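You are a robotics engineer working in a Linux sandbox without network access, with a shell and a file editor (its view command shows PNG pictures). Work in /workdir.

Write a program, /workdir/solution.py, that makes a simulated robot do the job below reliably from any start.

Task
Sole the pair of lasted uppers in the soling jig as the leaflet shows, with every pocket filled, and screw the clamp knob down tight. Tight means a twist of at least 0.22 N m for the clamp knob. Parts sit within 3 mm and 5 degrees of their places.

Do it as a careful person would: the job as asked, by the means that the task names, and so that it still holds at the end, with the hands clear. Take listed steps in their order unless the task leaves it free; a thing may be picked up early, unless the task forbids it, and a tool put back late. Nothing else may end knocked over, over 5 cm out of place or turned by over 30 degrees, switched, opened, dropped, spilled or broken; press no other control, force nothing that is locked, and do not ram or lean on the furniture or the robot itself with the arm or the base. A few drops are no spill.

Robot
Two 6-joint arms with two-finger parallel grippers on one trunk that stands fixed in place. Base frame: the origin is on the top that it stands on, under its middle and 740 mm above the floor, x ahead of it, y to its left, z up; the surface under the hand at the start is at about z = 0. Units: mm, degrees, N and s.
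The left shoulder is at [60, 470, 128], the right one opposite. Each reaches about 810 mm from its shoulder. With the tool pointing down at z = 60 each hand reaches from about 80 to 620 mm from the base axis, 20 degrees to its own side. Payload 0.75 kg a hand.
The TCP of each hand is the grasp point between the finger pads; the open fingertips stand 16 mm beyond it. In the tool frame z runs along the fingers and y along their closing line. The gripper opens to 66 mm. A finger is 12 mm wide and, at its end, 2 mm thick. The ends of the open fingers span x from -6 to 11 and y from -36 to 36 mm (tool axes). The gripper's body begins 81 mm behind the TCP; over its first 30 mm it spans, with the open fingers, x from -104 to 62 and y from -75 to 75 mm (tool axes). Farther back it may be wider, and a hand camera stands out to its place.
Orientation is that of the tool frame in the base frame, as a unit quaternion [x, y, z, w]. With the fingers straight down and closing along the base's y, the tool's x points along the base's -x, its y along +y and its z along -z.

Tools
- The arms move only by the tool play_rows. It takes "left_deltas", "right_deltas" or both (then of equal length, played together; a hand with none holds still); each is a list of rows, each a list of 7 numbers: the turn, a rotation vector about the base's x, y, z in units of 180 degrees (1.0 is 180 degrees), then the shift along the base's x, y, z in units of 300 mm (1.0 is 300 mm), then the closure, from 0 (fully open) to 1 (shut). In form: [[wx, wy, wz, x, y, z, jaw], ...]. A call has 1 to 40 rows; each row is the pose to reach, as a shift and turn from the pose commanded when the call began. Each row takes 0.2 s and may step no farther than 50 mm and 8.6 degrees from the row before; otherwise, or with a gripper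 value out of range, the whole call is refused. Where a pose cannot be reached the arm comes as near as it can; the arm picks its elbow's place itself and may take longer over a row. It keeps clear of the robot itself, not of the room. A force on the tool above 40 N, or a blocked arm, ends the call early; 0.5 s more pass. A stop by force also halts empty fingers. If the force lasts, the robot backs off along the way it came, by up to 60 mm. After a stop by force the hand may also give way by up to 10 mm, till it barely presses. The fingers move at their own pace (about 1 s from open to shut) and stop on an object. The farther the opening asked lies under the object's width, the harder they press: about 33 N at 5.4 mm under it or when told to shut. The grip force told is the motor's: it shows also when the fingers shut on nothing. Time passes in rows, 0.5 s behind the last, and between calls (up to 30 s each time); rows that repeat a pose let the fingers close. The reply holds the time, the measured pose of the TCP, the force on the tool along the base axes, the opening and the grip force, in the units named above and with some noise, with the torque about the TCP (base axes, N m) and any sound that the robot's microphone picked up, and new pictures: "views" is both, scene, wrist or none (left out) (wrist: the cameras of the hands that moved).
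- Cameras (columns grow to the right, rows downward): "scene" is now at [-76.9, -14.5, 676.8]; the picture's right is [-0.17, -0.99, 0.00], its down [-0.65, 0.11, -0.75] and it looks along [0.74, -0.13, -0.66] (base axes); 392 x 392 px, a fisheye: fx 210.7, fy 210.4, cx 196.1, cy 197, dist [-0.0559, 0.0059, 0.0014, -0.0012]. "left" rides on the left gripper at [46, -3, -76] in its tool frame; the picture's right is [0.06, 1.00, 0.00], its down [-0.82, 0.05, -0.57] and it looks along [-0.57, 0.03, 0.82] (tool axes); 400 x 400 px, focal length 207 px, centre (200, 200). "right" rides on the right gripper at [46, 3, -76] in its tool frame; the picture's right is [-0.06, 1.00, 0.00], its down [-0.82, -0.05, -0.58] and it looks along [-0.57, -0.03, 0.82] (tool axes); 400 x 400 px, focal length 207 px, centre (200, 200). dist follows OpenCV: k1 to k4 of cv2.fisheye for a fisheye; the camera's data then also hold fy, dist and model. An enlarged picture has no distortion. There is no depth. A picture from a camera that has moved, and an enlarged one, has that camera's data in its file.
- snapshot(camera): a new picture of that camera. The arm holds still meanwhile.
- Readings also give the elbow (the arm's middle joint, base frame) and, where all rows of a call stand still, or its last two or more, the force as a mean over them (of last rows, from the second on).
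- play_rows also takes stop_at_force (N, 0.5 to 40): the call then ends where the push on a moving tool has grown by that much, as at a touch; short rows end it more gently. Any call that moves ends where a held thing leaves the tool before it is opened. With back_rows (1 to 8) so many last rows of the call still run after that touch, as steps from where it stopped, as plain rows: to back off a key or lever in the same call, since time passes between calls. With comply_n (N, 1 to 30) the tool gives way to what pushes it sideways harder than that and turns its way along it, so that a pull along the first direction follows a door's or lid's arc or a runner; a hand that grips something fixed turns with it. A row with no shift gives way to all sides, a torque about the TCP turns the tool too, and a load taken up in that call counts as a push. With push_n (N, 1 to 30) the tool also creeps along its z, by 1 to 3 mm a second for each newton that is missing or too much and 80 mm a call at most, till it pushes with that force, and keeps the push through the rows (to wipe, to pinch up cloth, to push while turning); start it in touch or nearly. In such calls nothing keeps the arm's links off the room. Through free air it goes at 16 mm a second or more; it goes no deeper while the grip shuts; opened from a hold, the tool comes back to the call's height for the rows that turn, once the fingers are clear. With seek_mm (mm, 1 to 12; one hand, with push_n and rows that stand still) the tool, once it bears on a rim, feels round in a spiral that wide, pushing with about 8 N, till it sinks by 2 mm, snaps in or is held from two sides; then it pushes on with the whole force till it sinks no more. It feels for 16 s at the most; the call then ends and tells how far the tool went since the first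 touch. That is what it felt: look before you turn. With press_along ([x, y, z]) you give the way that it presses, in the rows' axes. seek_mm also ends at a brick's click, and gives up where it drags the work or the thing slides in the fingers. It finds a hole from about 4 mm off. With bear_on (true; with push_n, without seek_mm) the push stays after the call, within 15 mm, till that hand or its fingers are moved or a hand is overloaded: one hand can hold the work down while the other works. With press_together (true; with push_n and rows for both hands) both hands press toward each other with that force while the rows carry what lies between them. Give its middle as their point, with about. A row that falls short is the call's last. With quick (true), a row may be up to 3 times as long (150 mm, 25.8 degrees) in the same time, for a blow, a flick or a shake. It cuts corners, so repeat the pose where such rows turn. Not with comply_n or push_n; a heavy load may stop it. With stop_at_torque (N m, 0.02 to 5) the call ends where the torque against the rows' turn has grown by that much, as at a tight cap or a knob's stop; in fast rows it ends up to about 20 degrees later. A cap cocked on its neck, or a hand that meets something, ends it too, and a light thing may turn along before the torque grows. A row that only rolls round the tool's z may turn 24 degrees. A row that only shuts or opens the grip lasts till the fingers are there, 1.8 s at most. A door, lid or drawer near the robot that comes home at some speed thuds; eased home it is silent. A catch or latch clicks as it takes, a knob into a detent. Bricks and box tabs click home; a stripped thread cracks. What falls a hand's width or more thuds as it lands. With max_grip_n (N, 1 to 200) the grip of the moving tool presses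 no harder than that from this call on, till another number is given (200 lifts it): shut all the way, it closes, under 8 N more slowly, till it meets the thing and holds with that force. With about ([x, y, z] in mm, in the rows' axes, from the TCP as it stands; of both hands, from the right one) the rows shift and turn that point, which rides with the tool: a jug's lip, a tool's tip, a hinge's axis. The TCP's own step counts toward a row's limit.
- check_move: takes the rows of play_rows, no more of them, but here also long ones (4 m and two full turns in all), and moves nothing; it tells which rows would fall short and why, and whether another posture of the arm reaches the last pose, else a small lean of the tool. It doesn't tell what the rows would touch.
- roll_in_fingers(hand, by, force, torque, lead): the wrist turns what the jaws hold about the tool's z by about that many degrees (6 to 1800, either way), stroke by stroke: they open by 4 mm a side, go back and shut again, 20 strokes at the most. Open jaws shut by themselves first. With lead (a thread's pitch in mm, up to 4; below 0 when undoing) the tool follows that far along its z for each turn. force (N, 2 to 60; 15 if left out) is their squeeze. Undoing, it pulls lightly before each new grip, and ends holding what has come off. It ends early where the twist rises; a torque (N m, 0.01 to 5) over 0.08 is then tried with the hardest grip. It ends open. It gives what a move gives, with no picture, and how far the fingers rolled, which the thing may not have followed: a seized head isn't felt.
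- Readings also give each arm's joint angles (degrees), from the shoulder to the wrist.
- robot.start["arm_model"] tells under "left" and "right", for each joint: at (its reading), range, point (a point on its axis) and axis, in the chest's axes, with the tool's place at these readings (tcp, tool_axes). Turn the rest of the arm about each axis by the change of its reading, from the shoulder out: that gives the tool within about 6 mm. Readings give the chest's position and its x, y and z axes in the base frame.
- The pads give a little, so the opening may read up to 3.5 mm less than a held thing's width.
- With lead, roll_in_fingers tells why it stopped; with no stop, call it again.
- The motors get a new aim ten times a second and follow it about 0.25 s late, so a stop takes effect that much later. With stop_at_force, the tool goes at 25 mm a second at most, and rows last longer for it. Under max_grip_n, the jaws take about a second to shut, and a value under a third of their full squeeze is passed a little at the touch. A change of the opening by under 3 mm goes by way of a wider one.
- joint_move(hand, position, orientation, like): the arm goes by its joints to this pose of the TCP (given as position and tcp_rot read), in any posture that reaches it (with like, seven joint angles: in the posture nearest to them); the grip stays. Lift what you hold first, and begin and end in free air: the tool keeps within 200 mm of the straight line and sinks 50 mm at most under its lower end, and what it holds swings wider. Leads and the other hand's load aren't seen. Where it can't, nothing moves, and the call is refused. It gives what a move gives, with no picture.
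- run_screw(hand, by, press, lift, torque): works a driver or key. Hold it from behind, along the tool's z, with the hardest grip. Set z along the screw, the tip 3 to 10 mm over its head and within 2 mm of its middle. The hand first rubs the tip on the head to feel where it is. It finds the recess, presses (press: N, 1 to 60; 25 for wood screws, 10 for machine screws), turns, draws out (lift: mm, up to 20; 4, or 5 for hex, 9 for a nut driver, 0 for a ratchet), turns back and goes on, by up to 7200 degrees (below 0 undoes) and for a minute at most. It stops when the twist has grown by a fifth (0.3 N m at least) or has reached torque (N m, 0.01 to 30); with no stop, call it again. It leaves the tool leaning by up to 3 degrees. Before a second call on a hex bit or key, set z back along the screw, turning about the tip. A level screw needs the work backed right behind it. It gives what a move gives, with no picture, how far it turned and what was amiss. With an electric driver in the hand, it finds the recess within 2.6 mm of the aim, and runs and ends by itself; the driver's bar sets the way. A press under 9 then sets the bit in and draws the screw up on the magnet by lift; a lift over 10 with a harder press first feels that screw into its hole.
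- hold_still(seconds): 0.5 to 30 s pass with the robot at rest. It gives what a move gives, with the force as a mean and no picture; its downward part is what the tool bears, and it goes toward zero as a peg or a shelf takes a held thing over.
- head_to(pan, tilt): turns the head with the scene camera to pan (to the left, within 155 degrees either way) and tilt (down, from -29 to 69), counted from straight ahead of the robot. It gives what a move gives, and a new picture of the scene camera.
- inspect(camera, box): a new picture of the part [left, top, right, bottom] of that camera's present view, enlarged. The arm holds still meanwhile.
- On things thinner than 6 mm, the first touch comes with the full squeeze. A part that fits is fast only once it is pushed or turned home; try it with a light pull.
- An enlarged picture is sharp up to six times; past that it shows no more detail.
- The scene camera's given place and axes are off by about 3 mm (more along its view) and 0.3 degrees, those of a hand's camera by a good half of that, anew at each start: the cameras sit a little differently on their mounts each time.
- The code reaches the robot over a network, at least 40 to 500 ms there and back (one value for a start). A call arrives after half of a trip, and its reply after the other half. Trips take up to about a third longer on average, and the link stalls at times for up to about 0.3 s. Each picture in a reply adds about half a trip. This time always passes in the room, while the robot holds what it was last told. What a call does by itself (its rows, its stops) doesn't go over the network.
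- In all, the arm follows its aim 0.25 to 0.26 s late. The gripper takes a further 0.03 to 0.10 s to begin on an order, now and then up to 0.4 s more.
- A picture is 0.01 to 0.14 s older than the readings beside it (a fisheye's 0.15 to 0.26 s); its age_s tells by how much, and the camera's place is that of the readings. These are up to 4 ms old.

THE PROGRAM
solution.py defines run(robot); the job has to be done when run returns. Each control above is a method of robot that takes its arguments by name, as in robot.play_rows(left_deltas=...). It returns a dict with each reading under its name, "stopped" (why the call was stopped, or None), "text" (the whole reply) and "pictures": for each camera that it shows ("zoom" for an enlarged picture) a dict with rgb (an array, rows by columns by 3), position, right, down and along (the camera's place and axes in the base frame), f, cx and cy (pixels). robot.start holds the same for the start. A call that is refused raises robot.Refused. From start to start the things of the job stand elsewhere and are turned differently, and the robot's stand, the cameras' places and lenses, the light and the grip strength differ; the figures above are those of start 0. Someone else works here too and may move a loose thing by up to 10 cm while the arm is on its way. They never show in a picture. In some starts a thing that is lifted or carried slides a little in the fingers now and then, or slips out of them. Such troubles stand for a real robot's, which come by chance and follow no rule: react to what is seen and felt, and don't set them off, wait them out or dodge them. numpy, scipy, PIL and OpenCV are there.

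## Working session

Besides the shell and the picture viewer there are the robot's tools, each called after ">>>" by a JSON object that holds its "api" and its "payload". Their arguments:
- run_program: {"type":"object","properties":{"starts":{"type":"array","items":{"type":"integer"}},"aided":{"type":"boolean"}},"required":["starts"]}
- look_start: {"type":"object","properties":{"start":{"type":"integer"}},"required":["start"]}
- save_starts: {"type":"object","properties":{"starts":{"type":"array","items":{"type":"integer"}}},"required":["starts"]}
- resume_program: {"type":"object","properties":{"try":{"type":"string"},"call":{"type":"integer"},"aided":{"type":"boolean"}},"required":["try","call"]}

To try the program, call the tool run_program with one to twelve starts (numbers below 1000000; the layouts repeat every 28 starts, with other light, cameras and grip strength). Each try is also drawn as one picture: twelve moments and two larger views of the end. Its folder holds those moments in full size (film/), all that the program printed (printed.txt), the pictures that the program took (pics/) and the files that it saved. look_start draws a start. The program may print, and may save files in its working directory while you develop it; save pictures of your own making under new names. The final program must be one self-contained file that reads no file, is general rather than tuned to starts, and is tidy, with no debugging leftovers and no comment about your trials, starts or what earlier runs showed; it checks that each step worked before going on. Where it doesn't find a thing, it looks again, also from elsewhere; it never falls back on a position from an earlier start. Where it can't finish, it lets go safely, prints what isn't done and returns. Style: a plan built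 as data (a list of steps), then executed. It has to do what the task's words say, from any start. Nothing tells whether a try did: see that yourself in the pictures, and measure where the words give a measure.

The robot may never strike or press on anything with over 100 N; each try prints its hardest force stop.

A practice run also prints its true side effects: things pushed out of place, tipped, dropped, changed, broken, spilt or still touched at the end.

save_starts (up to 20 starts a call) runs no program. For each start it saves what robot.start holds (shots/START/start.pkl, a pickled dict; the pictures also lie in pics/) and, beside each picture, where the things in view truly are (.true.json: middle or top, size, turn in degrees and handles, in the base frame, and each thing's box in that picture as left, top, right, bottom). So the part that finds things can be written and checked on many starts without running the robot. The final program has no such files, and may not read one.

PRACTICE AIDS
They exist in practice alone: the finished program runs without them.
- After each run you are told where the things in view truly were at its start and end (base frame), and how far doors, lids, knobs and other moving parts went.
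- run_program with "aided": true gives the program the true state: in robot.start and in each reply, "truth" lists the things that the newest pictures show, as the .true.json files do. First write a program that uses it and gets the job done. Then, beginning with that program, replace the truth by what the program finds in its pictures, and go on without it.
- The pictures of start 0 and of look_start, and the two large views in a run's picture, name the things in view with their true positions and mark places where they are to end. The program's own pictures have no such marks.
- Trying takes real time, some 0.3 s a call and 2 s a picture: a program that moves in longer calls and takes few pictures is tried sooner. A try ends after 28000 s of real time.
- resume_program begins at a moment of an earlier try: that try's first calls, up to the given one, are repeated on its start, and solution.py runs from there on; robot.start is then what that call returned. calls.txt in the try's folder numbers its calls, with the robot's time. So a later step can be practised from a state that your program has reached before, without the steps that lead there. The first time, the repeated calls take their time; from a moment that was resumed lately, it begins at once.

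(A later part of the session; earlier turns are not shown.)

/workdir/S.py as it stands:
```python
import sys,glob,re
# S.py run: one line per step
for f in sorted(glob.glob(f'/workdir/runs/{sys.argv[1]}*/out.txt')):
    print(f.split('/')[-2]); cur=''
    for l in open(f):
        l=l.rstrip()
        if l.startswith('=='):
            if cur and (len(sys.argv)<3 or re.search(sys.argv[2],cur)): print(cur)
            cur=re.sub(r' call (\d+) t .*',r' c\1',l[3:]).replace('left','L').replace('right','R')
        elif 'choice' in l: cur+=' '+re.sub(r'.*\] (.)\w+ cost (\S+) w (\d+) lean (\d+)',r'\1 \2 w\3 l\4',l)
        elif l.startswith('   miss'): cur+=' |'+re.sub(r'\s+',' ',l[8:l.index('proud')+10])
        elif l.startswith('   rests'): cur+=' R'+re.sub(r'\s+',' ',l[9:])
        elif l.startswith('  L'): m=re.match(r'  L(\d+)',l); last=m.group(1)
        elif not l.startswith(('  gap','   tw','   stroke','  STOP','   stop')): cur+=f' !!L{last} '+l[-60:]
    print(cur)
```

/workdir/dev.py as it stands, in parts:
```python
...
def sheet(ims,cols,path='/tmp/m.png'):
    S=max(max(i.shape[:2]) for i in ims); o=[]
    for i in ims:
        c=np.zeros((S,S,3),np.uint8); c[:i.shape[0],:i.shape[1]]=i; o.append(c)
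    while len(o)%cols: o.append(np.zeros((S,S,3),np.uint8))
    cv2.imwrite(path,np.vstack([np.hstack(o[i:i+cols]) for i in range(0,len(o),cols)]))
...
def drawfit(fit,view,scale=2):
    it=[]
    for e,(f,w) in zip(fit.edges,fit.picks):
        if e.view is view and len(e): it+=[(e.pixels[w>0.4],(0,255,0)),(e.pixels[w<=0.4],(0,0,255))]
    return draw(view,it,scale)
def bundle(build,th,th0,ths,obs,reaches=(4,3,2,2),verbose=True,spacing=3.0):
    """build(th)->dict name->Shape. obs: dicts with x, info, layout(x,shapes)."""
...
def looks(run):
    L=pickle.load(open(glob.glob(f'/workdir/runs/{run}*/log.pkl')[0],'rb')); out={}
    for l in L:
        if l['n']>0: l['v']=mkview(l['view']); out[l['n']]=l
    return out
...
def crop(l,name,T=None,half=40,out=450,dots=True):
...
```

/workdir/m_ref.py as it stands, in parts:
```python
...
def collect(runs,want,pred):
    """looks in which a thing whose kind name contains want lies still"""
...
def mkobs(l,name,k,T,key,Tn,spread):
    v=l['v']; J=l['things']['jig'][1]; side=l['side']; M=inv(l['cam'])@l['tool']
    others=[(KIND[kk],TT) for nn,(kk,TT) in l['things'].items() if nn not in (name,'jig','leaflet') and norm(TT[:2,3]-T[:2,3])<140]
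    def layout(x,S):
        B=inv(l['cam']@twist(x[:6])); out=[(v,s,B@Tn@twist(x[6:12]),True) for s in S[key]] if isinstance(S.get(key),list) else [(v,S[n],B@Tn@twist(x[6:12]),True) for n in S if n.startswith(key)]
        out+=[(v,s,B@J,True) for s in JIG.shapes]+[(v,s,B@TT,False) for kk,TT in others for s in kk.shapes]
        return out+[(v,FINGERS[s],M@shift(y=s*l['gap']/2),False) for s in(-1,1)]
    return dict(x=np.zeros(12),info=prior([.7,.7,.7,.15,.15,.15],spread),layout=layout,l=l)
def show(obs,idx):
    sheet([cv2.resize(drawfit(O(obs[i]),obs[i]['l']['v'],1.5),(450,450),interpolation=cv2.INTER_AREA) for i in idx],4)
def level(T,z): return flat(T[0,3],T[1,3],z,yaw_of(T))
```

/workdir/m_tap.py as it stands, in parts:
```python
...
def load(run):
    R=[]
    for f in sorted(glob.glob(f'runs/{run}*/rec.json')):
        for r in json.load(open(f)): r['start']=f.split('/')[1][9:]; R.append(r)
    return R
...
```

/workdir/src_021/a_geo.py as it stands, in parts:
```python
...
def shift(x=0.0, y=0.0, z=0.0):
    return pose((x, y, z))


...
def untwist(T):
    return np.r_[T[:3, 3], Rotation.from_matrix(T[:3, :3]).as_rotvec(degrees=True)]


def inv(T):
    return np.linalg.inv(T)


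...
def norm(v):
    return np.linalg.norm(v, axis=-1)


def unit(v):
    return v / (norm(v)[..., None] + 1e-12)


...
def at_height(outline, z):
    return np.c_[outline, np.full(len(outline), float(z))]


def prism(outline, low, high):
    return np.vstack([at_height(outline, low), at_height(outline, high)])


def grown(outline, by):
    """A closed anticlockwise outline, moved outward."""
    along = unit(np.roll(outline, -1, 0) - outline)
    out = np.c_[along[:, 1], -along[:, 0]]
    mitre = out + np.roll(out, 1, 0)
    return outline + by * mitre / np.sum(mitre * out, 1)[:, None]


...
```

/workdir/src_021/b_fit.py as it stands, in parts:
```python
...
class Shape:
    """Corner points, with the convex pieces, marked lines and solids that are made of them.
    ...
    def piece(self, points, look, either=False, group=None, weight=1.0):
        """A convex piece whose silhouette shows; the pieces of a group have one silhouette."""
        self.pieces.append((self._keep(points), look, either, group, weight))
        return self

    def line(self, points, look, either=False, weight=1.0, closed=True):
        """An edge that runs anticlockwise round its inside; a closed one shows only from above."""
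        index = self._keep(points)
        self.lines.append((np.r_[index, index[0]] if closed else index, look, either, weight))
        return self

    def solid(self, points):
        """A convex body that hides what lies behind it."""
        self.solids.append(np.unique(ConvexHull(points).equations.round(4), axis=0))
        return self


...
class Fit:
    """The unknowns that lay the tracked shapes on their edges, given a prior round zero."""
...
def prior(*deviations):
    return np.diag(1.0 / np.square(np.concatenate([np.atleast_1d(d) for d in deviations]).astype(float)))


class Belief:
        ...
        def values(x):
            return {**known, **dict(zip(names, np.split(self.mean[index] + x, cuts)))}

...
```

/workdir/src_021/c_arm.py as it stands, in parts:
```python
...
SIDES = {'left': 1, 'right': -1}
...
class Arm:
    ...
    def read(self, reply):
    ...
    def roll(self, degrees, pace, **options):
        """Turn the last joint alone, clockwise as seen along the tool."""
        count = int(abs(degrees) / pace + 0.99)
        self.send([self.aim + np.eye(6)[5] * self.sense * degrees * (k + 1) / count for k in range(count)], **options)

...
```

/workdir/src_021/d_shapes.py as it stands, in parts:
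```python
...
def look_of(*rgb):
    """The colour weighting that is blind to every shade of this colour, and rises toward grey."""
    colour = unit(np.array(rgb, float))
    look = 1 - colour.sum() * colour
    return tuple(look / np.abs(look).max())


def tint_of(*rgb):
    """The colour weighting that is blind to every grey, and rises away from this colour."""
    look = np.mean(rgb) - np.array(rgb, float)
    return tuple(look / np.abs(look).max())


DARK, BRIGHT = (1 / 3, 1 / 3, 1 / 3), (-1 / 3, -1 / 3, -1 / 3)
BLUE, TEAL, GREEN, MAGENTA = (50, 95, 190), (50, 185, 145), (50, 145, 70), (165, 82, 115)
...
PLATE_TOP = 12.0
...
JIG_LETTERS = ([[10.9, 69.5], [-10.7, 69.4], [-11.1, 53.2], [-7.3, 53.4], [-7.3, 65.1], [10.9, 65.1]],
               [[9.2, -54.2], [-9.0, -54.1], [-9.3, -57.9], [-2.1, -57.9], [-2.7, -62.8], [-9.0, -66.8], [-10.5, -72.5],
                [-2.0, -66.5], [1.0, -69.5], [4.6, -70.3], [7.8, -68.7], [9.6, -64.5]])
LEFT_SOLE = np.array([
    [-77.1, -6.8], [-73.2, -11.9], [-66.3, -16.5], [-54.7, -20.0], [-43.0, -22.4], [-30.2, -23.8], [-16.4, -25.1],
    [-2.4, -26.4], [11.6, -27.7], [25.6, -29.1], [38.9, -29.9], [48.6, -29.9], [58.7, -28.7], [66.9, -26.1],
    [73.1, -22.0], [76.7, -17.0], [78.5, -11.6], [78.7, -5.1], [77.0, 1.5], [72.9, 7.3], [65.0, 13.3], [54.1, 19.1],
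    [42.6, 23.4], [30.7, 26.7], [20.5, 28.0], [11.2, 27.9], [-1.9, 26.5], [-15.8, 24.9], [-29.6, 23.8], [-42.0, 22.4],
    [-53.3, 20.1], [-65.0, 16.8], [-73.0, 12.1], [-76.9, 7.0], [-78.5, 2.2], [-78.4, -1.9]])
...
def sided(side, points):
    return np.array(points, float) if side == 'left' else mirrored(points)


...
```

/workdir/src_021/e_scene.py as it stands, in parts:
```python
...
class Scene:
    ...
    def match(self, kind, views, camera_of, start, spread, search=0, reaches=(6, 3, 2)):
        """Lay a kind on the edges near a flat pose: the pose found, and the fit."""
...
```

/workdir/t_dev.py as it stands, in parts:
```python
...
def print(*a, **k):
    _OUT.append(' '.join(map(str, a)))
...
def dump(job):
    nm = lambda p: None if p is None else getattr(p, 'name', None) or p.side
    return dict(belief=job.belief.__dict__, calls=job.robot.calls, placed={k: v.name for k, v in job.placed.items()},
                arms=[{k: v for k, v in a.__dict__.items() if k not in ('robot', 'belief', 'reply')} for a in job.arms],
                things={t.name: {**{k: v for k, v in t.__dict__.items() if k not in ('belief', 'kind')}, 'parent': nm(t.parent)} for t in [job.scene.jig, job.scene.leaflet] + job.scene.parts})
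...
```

View /tmp/m.png

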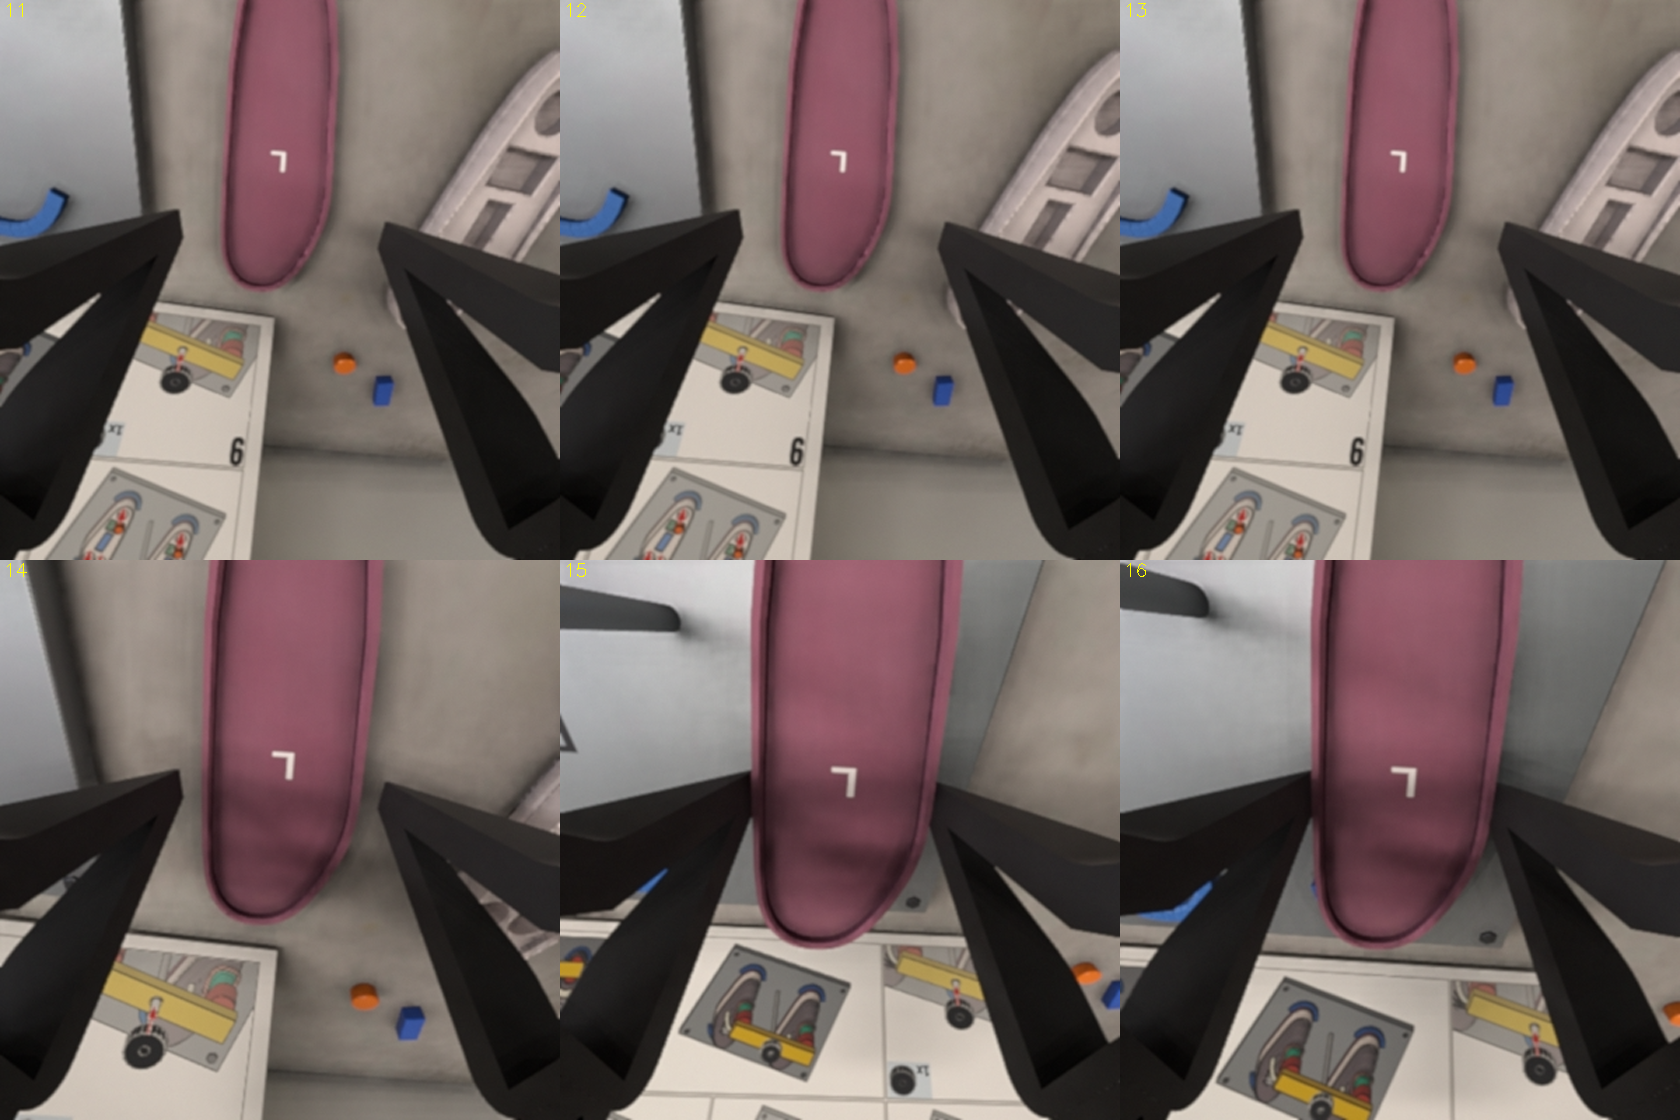

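```bash
cd /workdir; cat > m_out.py <<'EOF'
exec(open('m_ref.py').read())
N=len(LEFT_SOLE)
al=unit(np.roll(LEFT_SOLE,-1,0)-np.roll(LEFT_SOLE,1,0)); NRM=np.c_[al[:,1],-al[:,0]]
LET=np.array([[0,0],[0,0]])
P=dict(d=(np.zeros(N),0.6),a=([1.54,1.6,1.41,7.9],[.3,1,.05,1]),b=([0.66,.4,1.29,8.4],[.5,1,.5,1]),i=([-1.5,6.4],[.5,1.5]),di=(np.zeros(N),0.15))
th0=np.concatenate([np.ravel(v[0]) for v in P.values()]).astype(float); ths=np.concatenate([np.broadcast_to(np.ravel(v[1]),np.size(v[0])) for v in P.values()]).astype(float)
def unpack(th):
    out={};i=0
    for k,v in P.items(): n=np.size(v[0]); out[k]=th[i:i+n].reshape(np.shape(v[0])); i+=n
    return out
def build(th):
    p=unpack(th); O_=LEFT_SOLE+NRM*p['d'][:,None]; out={}
    for side in SIDES:
        e=lambda m,z,O=O_: at_height(sided(side,grown(O,m)),z)
        s=Shape(.5).piece(np.vstack([e(*p['a'][:2]),e(*p['a'][2:])]),look_of(*MAGENTA),weight=.6).piece(np.vstack([e(*p['b'][:2]),e(*p['b'][2:])]),tint_of(*MAGENTA),weight=.6)
        s.line(e(*p['i'],O_+NRM*p['di'][:,None]),DARK,weight=.3).solid(prism(e(1.4,0)[:,:2],-1.5,7)); out[side]=s
    return out
if __name__=='__main__':
    obs=[]; seen=set()
    runs=[f'021_start{s}' for s in (1,2,3,4,6,7,8,9,12)]+['018_start0','018_start5','018_start17','018_start11']+[f'023_start{s}' for s in (15,16,18)]
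    for l,name,k,T in collect(runs,'outsole',lambda l,n,T:'outsole' in l['step'] or 'midsole' in l['step']):
        key=(l['view']['rgb'][::50,::50].tobytes(),name); side='left' if 'left' in k else 'right'
        if key in seen: continue
        seen.add(key); J=l['things']['jig'][1]; seat=J@shift(2.4,62*SIDES[side],PLATE_TOP); m=untwist(inv(seat)@T)
        if any('midsole' in kk and side in kk and norm(TT[:2,3]-T[:2,3])<30 for kk,TT in l['things'].values()): continue
        if abs(l['gap']-56)<3 and name in l['focus'] and norm(l['tool'][:3,3]-T[:3,3])<40: continue
        if norm(m[:3])<2: o=mkobs(l,name,k,T,side,level(T,12),[.7,.7,.1,.05,.05,.4]); o['kind']='seat'
        elif abs(T[2,3])<1: o=mkobs(l,name,k,T,side,level(T,0),[2,2,.1,.05,.05,2]); o['kind']='table'
        else: continue
        o['side']=side; obs.append(o)
    print({k:sum(o['kind']==k for o in obs) for k in('seat','table')})
    th,sd=bundle(build,th0,th0,ths,obs,(4,3,2,2))
    for k,v in unpack(th).items(): print(k,np.round(v,2).tolist(), unpack(sd)[k].max().round(2))
    pickle.dump(th,open('model_outsole2.pkl','wb'))
    for k in('seat','table'): X=np.array([o['x'] for o in obs if o['kind']==k]); print(k,X.mean(0),X.std(0),np.mean([o['score'] for o in obs if o['kind']==k]))
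    for t,nm in((th0,'old'),(th,'new')):
      S=build(t)
      for side in SIDES:
        X=[]
        for o in obs:
            if o['side']==side and o['kind']=='seat' and 'outsole' in o['l']['step']:
                f=Fit(lambda x:o['layout'](x,S),np.zeros(12),prior([.4,.4,.4,.1,.1,.1],[.6,.6,2.5,2,2,1.5]),(4,2)); X.append(f.x[6:])
        print(nm,side,len(X),np.mean(X,0),np.std(X,0))
    show(obs,list(np.linspace(0,len(obs)-1,12).astype(int)))
EOF
time python m_out.py
```

```text
{'seat': 47, 'table': 78}
reach 4 rms 0.348 score 0.828 step 2.79
reach 3 rms 0.306 score 0.815 step 0.23
reach 2 rms 0.298 score 0.816 step 0.39
reach 2 rms 0.297 score 0.816 step 0.1
d [-0.22, -0.13, 0.06, -0.2, -0.26, -0.19, 0.06, 0.22, 0.27, 0.12, 0.13, 0.25, 0.39, 0.17, -0.0, 0.18, 0.11, 0.05, 0.08, 0.23, 0.48, 0.33, 0.2, 0.18, 0.08, 0.09, 0.01, 0.01, -0.37, -0.43, -0.39, -0.01, -0.42, -0.34, -0.34, -0.2] 0.18
a [1.85, 4.02, 1.4, 8.5] 0.16
b [1.16, 3.77, 1.31, 8.82] 0.21
i [-1.49, 6.73] 0.12
di [0.05, 0.1, 0.18, -0.1, -0.06, 0.02, 0.0, 0.06, 0.03, 0.01, -0.07, -0.09, -0.07, 0.04, 0.07, 0.09, 0.14, 0.19, 0.17, 0.09, 0.04, -0.16, -0.21, -0.12, -0.11, -0.11, 0.0, 0.0, -0.09, -0.1, -0.14, -0.06, 0.09, 0.04, 0.03, 0.03] 0.15
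seat [-0.01 -0.05  0.03  0.01  0.01  0.02  0.34  0.04  0.02 -0.   -0.   -0.03] [0.15 0.28 0.24 0.06 0.04 0.04 0.57 0.26 0.06 0.   0.01 0.13] 0.7739934923221049
table [-0.01  0.13 -0.19 -0.02  0.    0.02 -0.58 -0.   -0.01 -0.    0.   -0.01] [0.18 0.2  0.27 0.04 0.05 0.05 0.19 0.13 0.01 0.   0.   0.05] 0.8271958421688151
old left 15 [-0.12  0.    0.1   0.8  -1.5   0.03] [0.14 0.07 0.54 0.7  0.93 0.02]
old right 14 [-0.02 -0.01  0.03 -1.18 -1.37 -0.04] [0.05 0.02 0.51 1.01 0.89 0.02]
new left 15 [ 0.04  0.05  0.05 -0.14 -0.49 -0.  ] [0.14 0.07 0.48 0.26 0.68 0.06]
new right 14 [ 0.07 -0.03 -0.08 -0.37 -0.38  0.05] [0.24 0.03 0.46 0.34 0.63 0.05]
real	0m42.403s
user	0m16.476s
sys	0m27.677s
```

View /tmp/m.png

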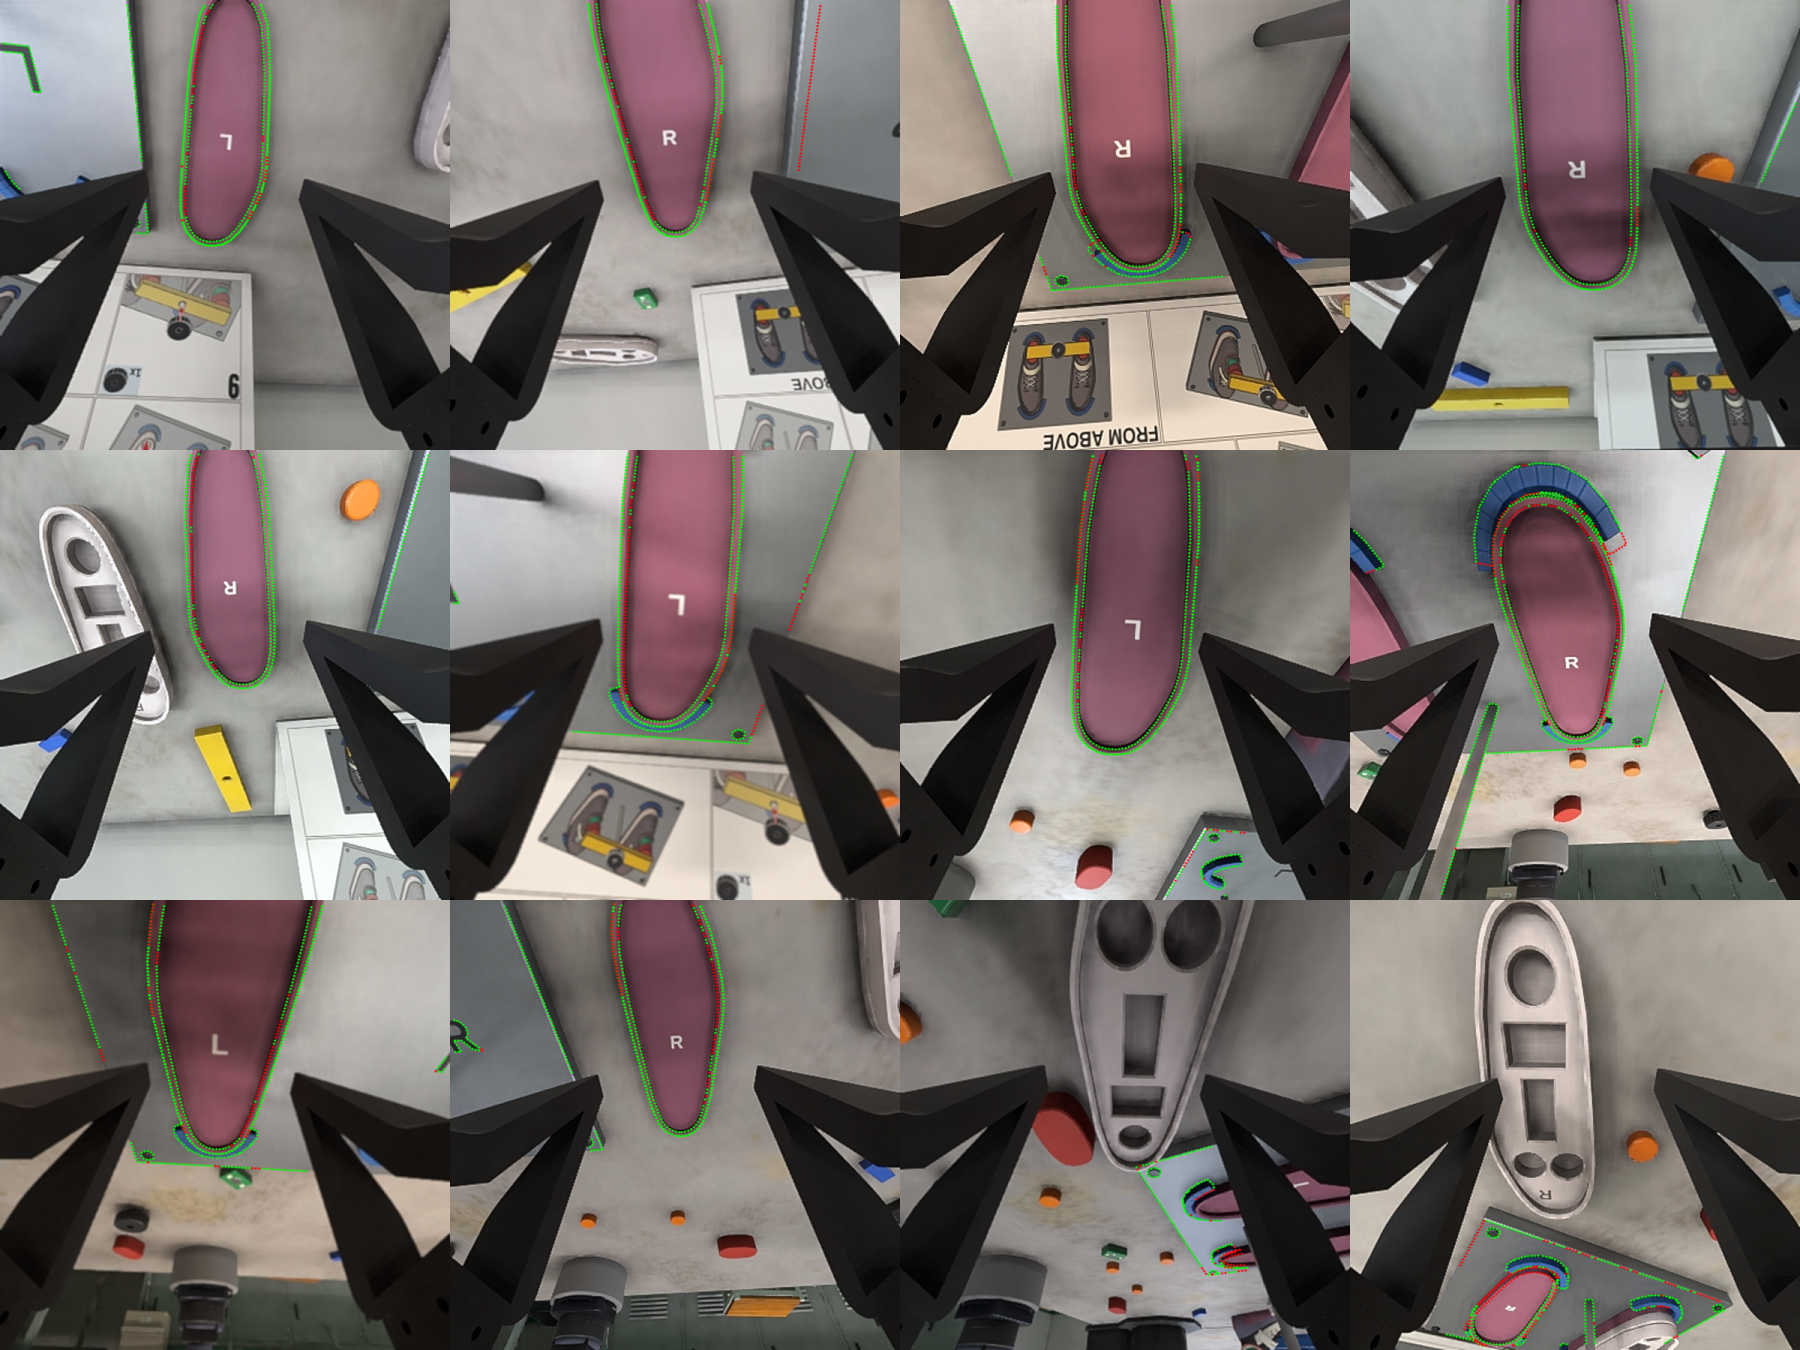

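```bash
cd /workdir; python - <<'EOF'
s=open('m_out.py').read()
s=s.replace("di=(np.zeros(N),0.15))","di=(np.zeros(N),0.15),let=([3.6,0,0,0,0,3.15,3.6],[.5,3,3,3,3,.5,.5]))")
s=s.replace("solid(prism(e(1.4,0)[:,:2],-1.5,7));","solid(prism(e(1.4,0)[:,:2],-1.5,7)); Lt=np.array(JIG_LETTERS[side=='right']); Lt=Lt-(Lt.min(0)+Lt.max(0))/2; q=p['let']; s.line(at_height(Lt*q[[0,6]]/10+(q[1:3] if side=='left' else q[3:5]),q[5]),BRIGHT,weight=2);")
s=s.replace("th,sd=bundle(build,th0,th0,ths,obs,(4,3,2,2))","th=np.r_[pickle.load(open('model_outsole2.pkl','rb')),th0[-7:]]; th,sd=bundle(build,th,th0,ths,obs,(6,4,3,2,2))").replace("pickle.dump(th,open('model_outsole2.pkl'","pickle.dump(th,open('model_outsole3.pkl'")
s=s.replace("    show(obs,","    sheet([drawfit(O(obs[i]),obs[i]['l']['v'],4)[400:900,550:1050] for i in np.linspace(0,len(obs)-10,8).astype(int)],4)\n    #show(obs,")
open('m_out2.py','w').write(s)
EOF
time python m_out2.py
```

```text
{'seat': 47, 'table': 78}
reach 6 rms 0.442 score 0.877 step 2.5
reach 4 rms 0.342 score 0.834 step 1.07
reach 3 rms 0.306 score 0.817 step 0.38
reach 2 rms 0.297 score 0.819 step 0.21
reach 2 rms 0.293 score 0.82 step 0.11
d [-0.23, -0.13, 0.08, -0.21, -0.28, -0.2, -0.03, 0.21, 0.24, 0.09, 0.08, 0.2, 0.29, 0.06, -0.11, 0.05, -0.03, -0.11, -0.05, 0.13, 0.43, 0.28, 0.17, 0.15, 0.08, 0.04, 0.06, 0.05, -0.4, -0.44, -0.41, -0.02, -0.44, -0.36, -0.32, -0.18] 0.18
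a [2.0, 3.01, 1.38, 8.63] 0.18
b [1.38, 2.99, 1.3, 8.92] 0.22
i [-1.58, 7.04] 0.11
di [0.05, 0.09, 0.14, -0.04, -0.0, 0.06, 0.09, 0.09, 0.06, 0.03, -0.05, -0.07, -0.05, 0.02, 0.03, 0.0, 0.01, 0.06, 0.06, -0.01, -0.0, -0.13, -0.17, -0.09, -0.08, -0.04, -0.0, 0.0, -0.03, -0.05, -0.09, -0.05, 0.06, 0.03, 0.02, 0.02] 0.15
let [4.62, -2.09, -0.36, -2.48, -0.49, 3.96, 4.76] 0.11
seat [-0.02 -0.04  0.03  0.01  0.01  0.02  0.3  -0.05  0.01 -0.   -0.   -0.03] [0.14 0.31 0.23 0.07 0.04 0.04 0.43 0.2  0.05 0.   0.01 0.12] 0.777981930751052
table [-0.01  0.11 -0.16 -0.03  0.01  0.01 -0.47 -0.01 -0.01 -0.    0.   -0.  ] [0.18 0.21 0.27 0.06 0.05 0.05 0.23 0.12 0.01 0.   0.01 0.07] 0.8306600299338467
old left 15 [-1.05  0.05 -0.24  0.5  -2.55  0.12] [0.66 0.07 0.71 0.8  1.39 0.06]
old right 14 [-0.24 -0.01 -0.03 -1.46 -1.63 -0.05] [0.19 0.03 0.56 0.96 0.94 0.02]
new left 15 [ 0.29  0.03  0.19  0.08 -0.25 -0.03] [0.37 0.07 0.52 0.43 0.42 0.07]
new right 14 [ 0.31 -0.02  0.07 -0.32 -0.16  0.08] [0.43 0.02 0.45 0.27 0.38 0.05]
real	0m35.667s
user	0m20.130s
sys	0m18.467s
```

View /tmp/m.png

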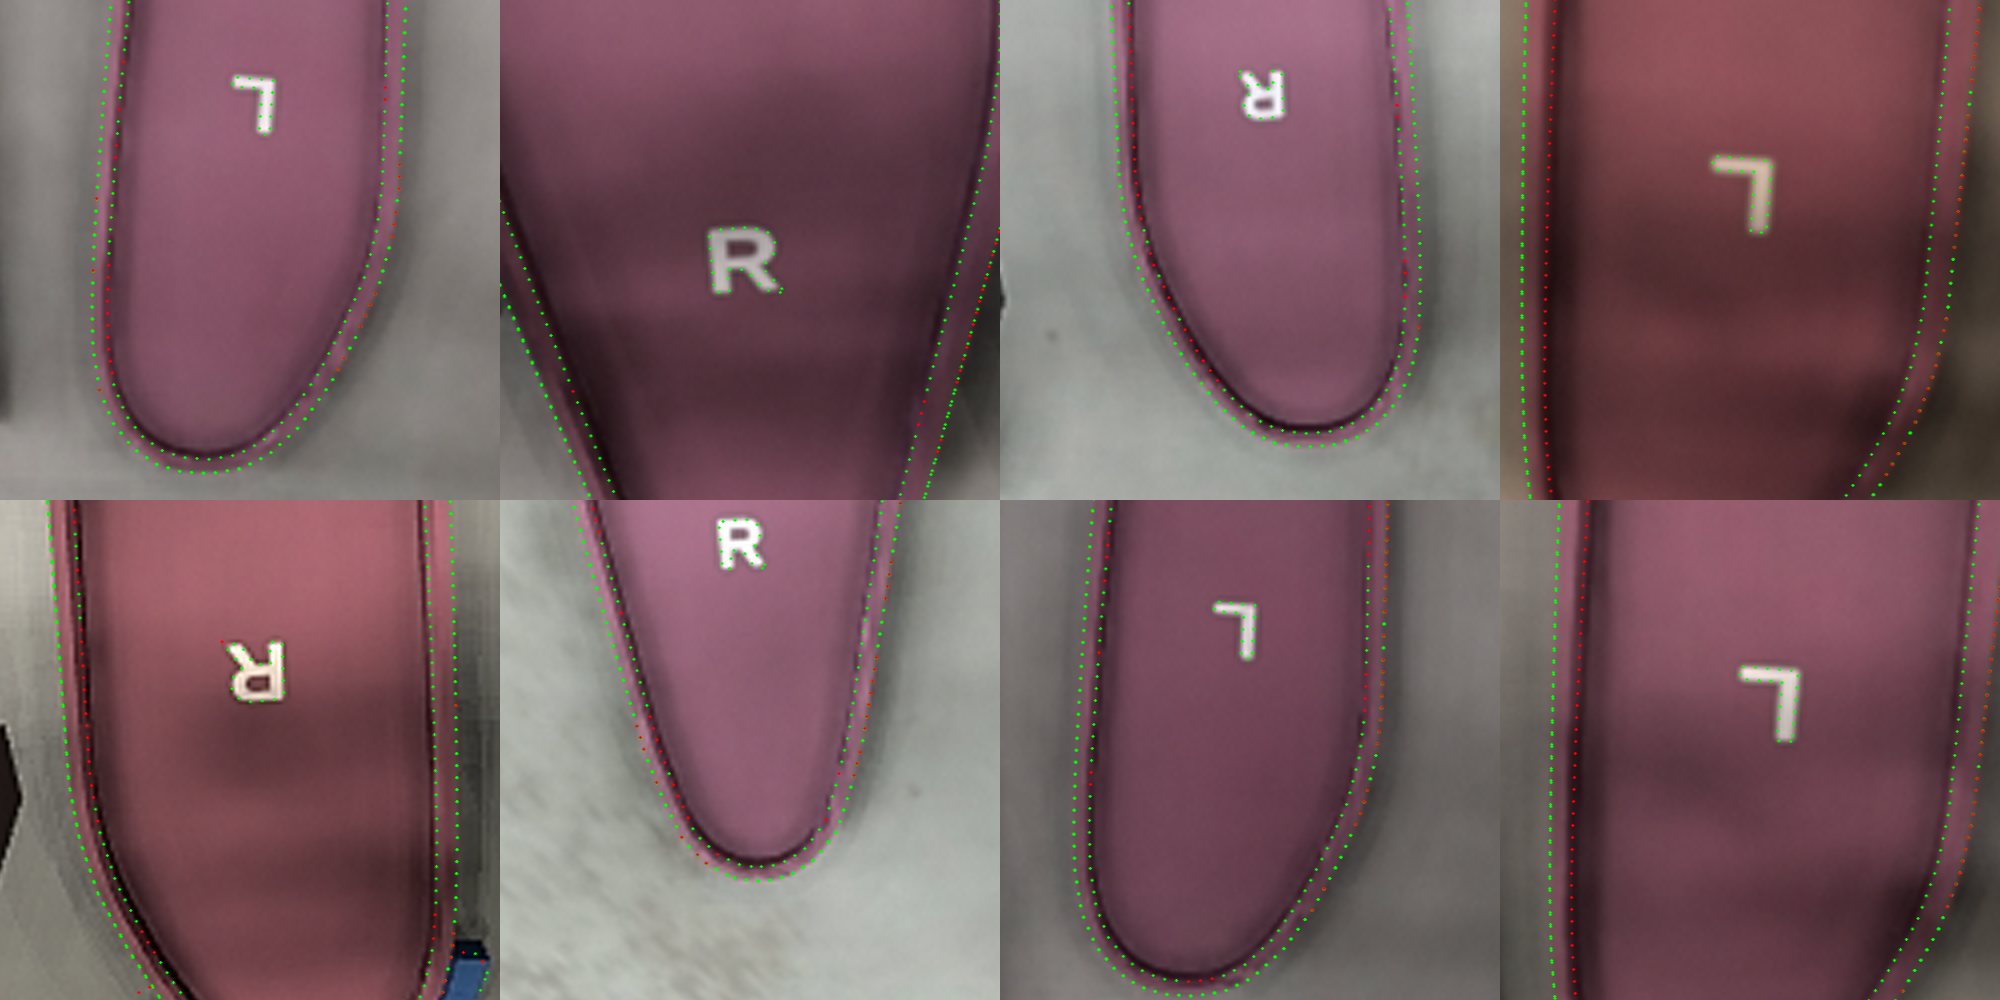

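```bash
cd /workdir; python S.py 021 'upper|cap|bar|knob' | cut -c1-400 | sed 's/proud/p/g'
```

```text
021_start1
R arch shank c163 !!L44 right arch shank: no arch shank is in sight !!L44 pper, left cap, right cap, press bar, clamp knob, tightening !!L44 END calls 163 t 308.0 real 444
021_start10
R outsole c157 r 2.7 w56 l6 !!L36  after the stop); the commanded pose is now the measured one !!L36 pper, left cap, right cap, press bar, clamp knob, tightening !!L36 END calls 167 t 325.7 real 460
021_start12
L upper c283 l 2.5 w18 l0 |[-2.1 0.8 -0.4 0.1 -0.4 -0. ] p 0.1  R[-0. -0.1 -0.2 -0.6 0.4 -0.5]
R upper c301 r 2.4 w18 l0 |[ 1.2 1. 0. 0.4 0. -0.2] p 0.2  R[ 1.2 0.6 0.6 0.2 -0.4 0.5]
L cap c321 l 3.6 w28 l0 |[ 1.8 -1.5 4.8 0.9 0.5 -0.5] p 5.1  |[ 0.3 -0.1 0.5 0.1 -0.1 0.6] p 0.6  R[ 0. 0. 0.5 -0.6 -0.6 0.2]
R cap c346 r 3.9 w28 l6 |[ 0.4 -1. 0.6 0.1 0. -0.3] p 0.6  R[ 0.1 -0.8 0.3 0.3 0.3 -0.5]
press bar c364 r 3.6 w28 l6 |[-0.8 -0.7 2.7 0.7 0.4 -0.1] p 3.5  R[-0.3 -0.4 1.7 0.4 1.2 -0. ]
clamp knob c383 r 2.8 w36 l6 |[ 0.6 -0.3 2. 0.2 -0.4 -0.3] p 2.2  R[-0.1 -0. 1.5 -0.8 -1.8 -0.5]
tightening c399 !!L189   wrench right 0.0 !!L216    tight 136.7 !!L216 END calls 484 t 1195.7 real 1546
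021_start2
L upper c292 l 2.6 w18 l0 |[-2.4 0.1 4.4 -0.1 0.9 0.5] p 5.6  |[-2.3 0.5 4.4 0.4 0.9 0.5] p 5.6  |[ 2.4 0. 3.6 -0.8 -1.5 -0.2] p 5.7  |[-2.9 0.6 4.3 -0.1 1.3 0.8] p 6.0  R[-2.6 -0.1 4.1 -0.4 1.5 0.2]
R upper c324 r 2.4 w18 l0 |[ 0.9 0.9 -0.3 0.2 -0.3 0.1] p 0.1  R[ 0.9 0.5 0.6 0. -0.6 0.4]
L cap c342 l 3.5 w28 l0 |[-0.4 0.3 5.3 1.1 -0.5 -0. ] p 5.6  |[ 4.3 0.6 9.5 0.9 0.7 -0.1] p 10.0 |[ 0. 1. 5.6 1. -0.9 -0.3] p 6.1  |[ 1.7 0.6 5.7 0.9 -0.8 -0.2] p 6.2  R[ 0.7 -0.4 5.9 0. -1.1 0. ]
R cap c374 r 4.0 w28 l6 |[ 0.3 0.4 0. 0.4 -0.4 -0.3] p 0.2  R[-0.1 0.2 0.6 -0.1 0.5 -0.8]
press bar c393 r 3.1 w28 l6 |[-1.8 0.1 6.3 1.3 1.5 0.1] p 8.7  R[-0.3 0.2 4.8 -0.9 3.1 0.1]
clamp knob c410 r 2.9 w36 l6 |[ 0.4 0. 1.9 0. -0.7 0. ] p 2.1  R[-0.3 0.1 1.3 0.4 -0.5 0.1]
tightening c431 !!L222   wrench right 0.0 !!L258    tight 137.1 !!L258 END calls 606 t 1498.6 real 2090
021_start3
L upper c284 l 2.5 w18 l0 |[ 0.8 0.5 1.7 -0.9 -0.2 0.2] p 2.3  R[ 0.4 0.2 1. -0.6 -0. 0.1]
R upper c302 r 2.6 w18 l0 |[ 0.3 0.3 -0.3 -0.2 -0.1 -0.1] p -0.2 R[ 0.6 0.3 0.3 0.4 -0.7 -0. ]
L cap c322 l 3.5 w28 l0 |[ 0.4 -0.6 1.2 0.5 0.5 -0.2] p 1.5  R[ 0.2 -0.3 0.6 -0.1 0.1 -0.3]
R cap c341 r 3.4 w28 l0 |[-0.8 -0.9 -0.1 -0.5 -0.5 0.1] p 0.2  R[-0.3 -0.5 -0.6 0. 0. 0.3]
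press bar c359 !!L176 press bar: the press bar cannot be reached
press bar c368 !!L176 press bar: the press bar cannot be reached
press bar c375 !!L176 press bar: the press bar cannot be reached
press bar c382 !!L176 press bar: the press bar cannot be reached
press bar c389 !!L176 press bar: the press bar cannot be reached
press bar c396 !!L176 press bar: the press bar cannot be reached !!L176 Not done: press bar, clamp knob, tightening !!L176 END calls 396 t 901.9 real 1183
021_start4
L upper c310 l 2.3 w18 l0 |[ 1.2 -0.1 0.3 0.4 -0.2 -0.1] p 0.7  R[ 0.2 -0.1 0.4 -0.5 0.2 0.2]
R upper c329 r 2.5 w18 l0 |[-0.8 0.3 0.7 -0.2 -0.2 -0.1] p 0.9  R[-0.1 0.3 0.6 0.5 -0.7 0.5]
L cap c349 l 3.7 w28 l6 |[ 0.9 -0.8 0.1 -0.5 0.3 -0.1] p 0.3  R[ 0.2 -0.1 0.5 2. 1. -0.5]
R cap c368 r 3.4 w28 l0 |[ 0.8 -0.6 3.6 -0.5 0.8 0.4] p 3.9  |[-0.1 -0.3 0.6 -0.6 -0.5 0.1] p 0.9  R[ 0.2 -0.4 -0. 0.2 0. 0.2]
press bar c390 !!L188 press bar: the press bar cannot be reached
press bar c399 !!L188 press bar: the press bar cannot be reached
press bar c406 !!L188 press bar: the press bar cannot be reached
press bar c413 !!L188 press bar: the press bar cannot be reached
press bar c420 !!L188 press bar: the press bar cannot be reached
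press bar c427 !!L188 press bar: the press bar cannot be reached !!L188 Not done: press bar, clamp knob, tightening !!L188 END calls 427 t 1020.0 real 1346
021_start6
L upper c304 r 4.9 w18 l20 !!L162 left upper: the lasted left upper is not where it should be
L upper c317 l 2.5 w18 l0 |[-0.3 1.3 0.1 0.1 -0.1 0.4] p 0.1  R[ 0.2 -0.2 0.5 -0.5 -0.7 -0.1]
R upper c335 r 2.4 w18 l0 |[ 1.3 0.3 -0.4 0.3 -0.1 -0.1] p -0.2 R[ 0.4 0.6 -0.4 1.1 0.3 -0.5]
L cap c353 l 3.6 w28 l0 |[ 0.6 -0.5 2.2 0.6 0.4 -0.3] p 2.4  R[ 0.4 -0.2 0.2 -0.3 0.3 -0.6]
R cap c373 r 3.6 w28 l6 |[ 1.4 0.2 0.3 0.3 0.8 -0.1] p 0.7  R[ 0.2 0.2 0.3 -0.3 1.1 -0.3]
press bar c391 !!L210 press bar: the press bar cannot be reached
press bar c400 !!L210 press bar: the press bar cannot be reached
press bar c407 !!L210 press bar: the press bar cannot be reached
press bar c414 !!L210 press bar: the press bar cannot be reached
press bar c421 !!L210 press bar: the press bar cannot be reached
press bar c428 !!L210 press bar: the press bar cannot be reached !!L210 Not done: press bar, clamp knob, tightening !!L210 END calls 428 t 937.5 real 1292
021_start7
L upper c352 l 2.3 w18 l0 |[ 3.4 -0.9 3.5 -0.6 -2.5 -0.3] p 6.8  |[-1.1 -0. 0.3 -0.4 -0.5 0.1] p 1.1  R[-0.2 -0.2 -0.6 -0.9 -0.4 0.4]
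R upper c376 r 2.6 w18 l0 |[ 1. 0.2 -0.4 0.5 -0.5 -0.2] p 0.4  R[ 0.8 0. 0.4 0.5 -0.2 -0.2]
L cap c398 l 3.6 w28 l0 |[-1.1 0.8 0.1 0.7 -0.1 -0.4] p 0.3  R[-0.2 0.6 -0.4 -1. -1. -0.7]
R cap c419 r 3.5 w28 l0 |[-1.1 -0.8 0.2 -0.8 -0.3 0.6] p 0.5  R[-0.3 -0.4 -0.3 0.5 -0.8 0.6]
press bar c439 r 17.6 w28 l28 RELAY l 3.2 w28 l0 |[-1.9 -0.1 0.9 0.4 -0.1 0.2] p 1.1  R[-0.6 0.4 2.9 0.2 2.6 -0. ]
clamp knob c471 l 2.9 w36 l6 |[ 2.6 0.2 -1.9 0.1 -1.9 -0.6] p -1.3 R[ 0.1 0. 0.5 -0. 0.7 -0. ]
tightening c490 !!L257   wrench left 0.0 !!L284    tight 137.6 !!L284 END calls 574 t 1375.3 real 1818
021_start8
L upper c326 l 2.5 w18 l0 |[ 2.3 0.1 6.6 -1.2 -1.3 -0.4] p 8.6  |[ 1.2 0.4 4.3 -0.5 -2.8 0.4] p 8.1  |[ 1.8 -0.1 4.7 -0.5 -2.2 0.1] p 7.7  |[-3.2 -1.3 9. -1.4 -0.6 -0.3] p 10.3 R[ 0. 0.8 2.8 -8.4 -1.6 -0.7]
R upper c356 r 2.5 w18 l0 |[-0.4 0.9 -0. 0.2 -0.2 -0.5] p 0.3  R[ 0.1 0.3 0.6 -0. -0.5 0.3]
L cap c376 l 3.5 w28 l0 |[ 3. -1.3 8.9 0.9 0.6 0.4] p 9.3  |[ 1.7 0.9 8.2 1.2 0.5 -0.1] p 8.6  |[ 0.7 2. 8.1 1.1 0.1 -0.2] p 8.4  |[1.6 1.9 7.8 1.2 0.1 0.3] p 8.1  R[ 0.6 -0.5 1.3 -4.4 2.9 -1.4]
R cap c408 r 3.9 w28 l6 |[ 0. -1.4 0.1 -0.2 0.3 -0.1] p 0.2  R[-0. -0.6 0. 0.5 0.1 0.2]
press bar c427 r 4.4 w28 l6 |[ 0.2 -0.4 1.2 0.2 0.4 -0.3] p 1.8  R[-0.1 -0.3 1.9 0.2 1. -0.4]
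clamp knob c445 r 3.2 w36 l6 |[ 0.4 -0.6 1.5 0.4 -0.1 0.6] p 1.6  R[ 0.4 0.3 0.5 0.9 -0.5 0.1]
tightening c464 !!L279   wrench right 0.0 !!L306    tight 136.6 !!L306 END calls 550 t 1381.4 real 1873
021_start9
L upper c305 l 2.6 w18 l0 |[ 1.1 0.2 2.2 -0.2 -1.1 0.1] p 3.7  |[ 0.4 0.5 -0.4 -0.1 -0.2 0.5] p -0.1 R[ 0.4 0.9 0.1 -0.2 -0.4 1.1]
R upper c329 r 2.5 w18 l0 |[ 0.5 -0.4 -0.3 0.2 -0.1 -0.3] p -0.1 R[ 0.7 -0. 0.3 0.8 -0.4 -0.3]
L cap c349 l 3.5 w28 l0 |[ 0.2 -0.4 2.4 0.6 0.5 -0.3] p 2.6  R[ 0.1 -0.2 -0.6 0. -1. -0.3]
R cap c369 r 3.5 w28 l0 |[-0.4 -0.5 0.2 -0.6 -0.3 0. ] p 0.5  R[-0.1 -0.5 -0.1 0.2 -0.6 0.2]
press bar c387 r 3.8 w28 l6 |[-0.3 -0. 1.2 0. 0.2 0.2] p 1.5  R[ 0.3 -0.1 2.6 -0.1 2. 0. ]
clamp knob c405 r 2.8 w36 l6 |[-1.2 1.5 7.5 -0.1 -1.2 0.7] p 7.8  |[-0.8 -4. 10.8 -0.3 -1.4 0. ] p 11.2 |[ 1.6 -0.4 0.6 -0.2 -1.4 -0.5] p 1.1  R[-0. -0.2 1.3 0.2 0.6 0.1]
tightening c433 !!L248   wrench right 0.0 !!L275    tight 136.3 !!L275 END calls 518 t 1500.3 real 1958
```

```bash
cd /workdir; cat > m_rest.py <<'EOF'
exec(open('m_ref.py').read())
import re
def rests(run):
    out=[];last=None;step=None
    for l in open(glob.glob(f'runs/{run}/out.txt')[0]):
        m=re.match(r'  L(\d+)',l)
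        if m: last=int(m.group(1))
        if l.startswith('=='): step=l[3:l.index(' call')]
        if l.startswith('   rests'): out.append((step,last,l[9:].strip()))
    return out
if __name__=='__main__':
    ims=[]
    for run in sys.argv[1:]:
        L=looks(run)
        for step,n,t in rests(run):
            if re.search('pad|shank|light',step):
                l=L[n]; im=crop(l,l['focus'][0],half=25,out=360); cv2.putText(im,t,(3,34),0,.5,(0,255,0)); ims.append(im)
    sheet(ims,5)
EOF
python m_rest.py 021_start8 021_start9
```

```text
(no output)
```

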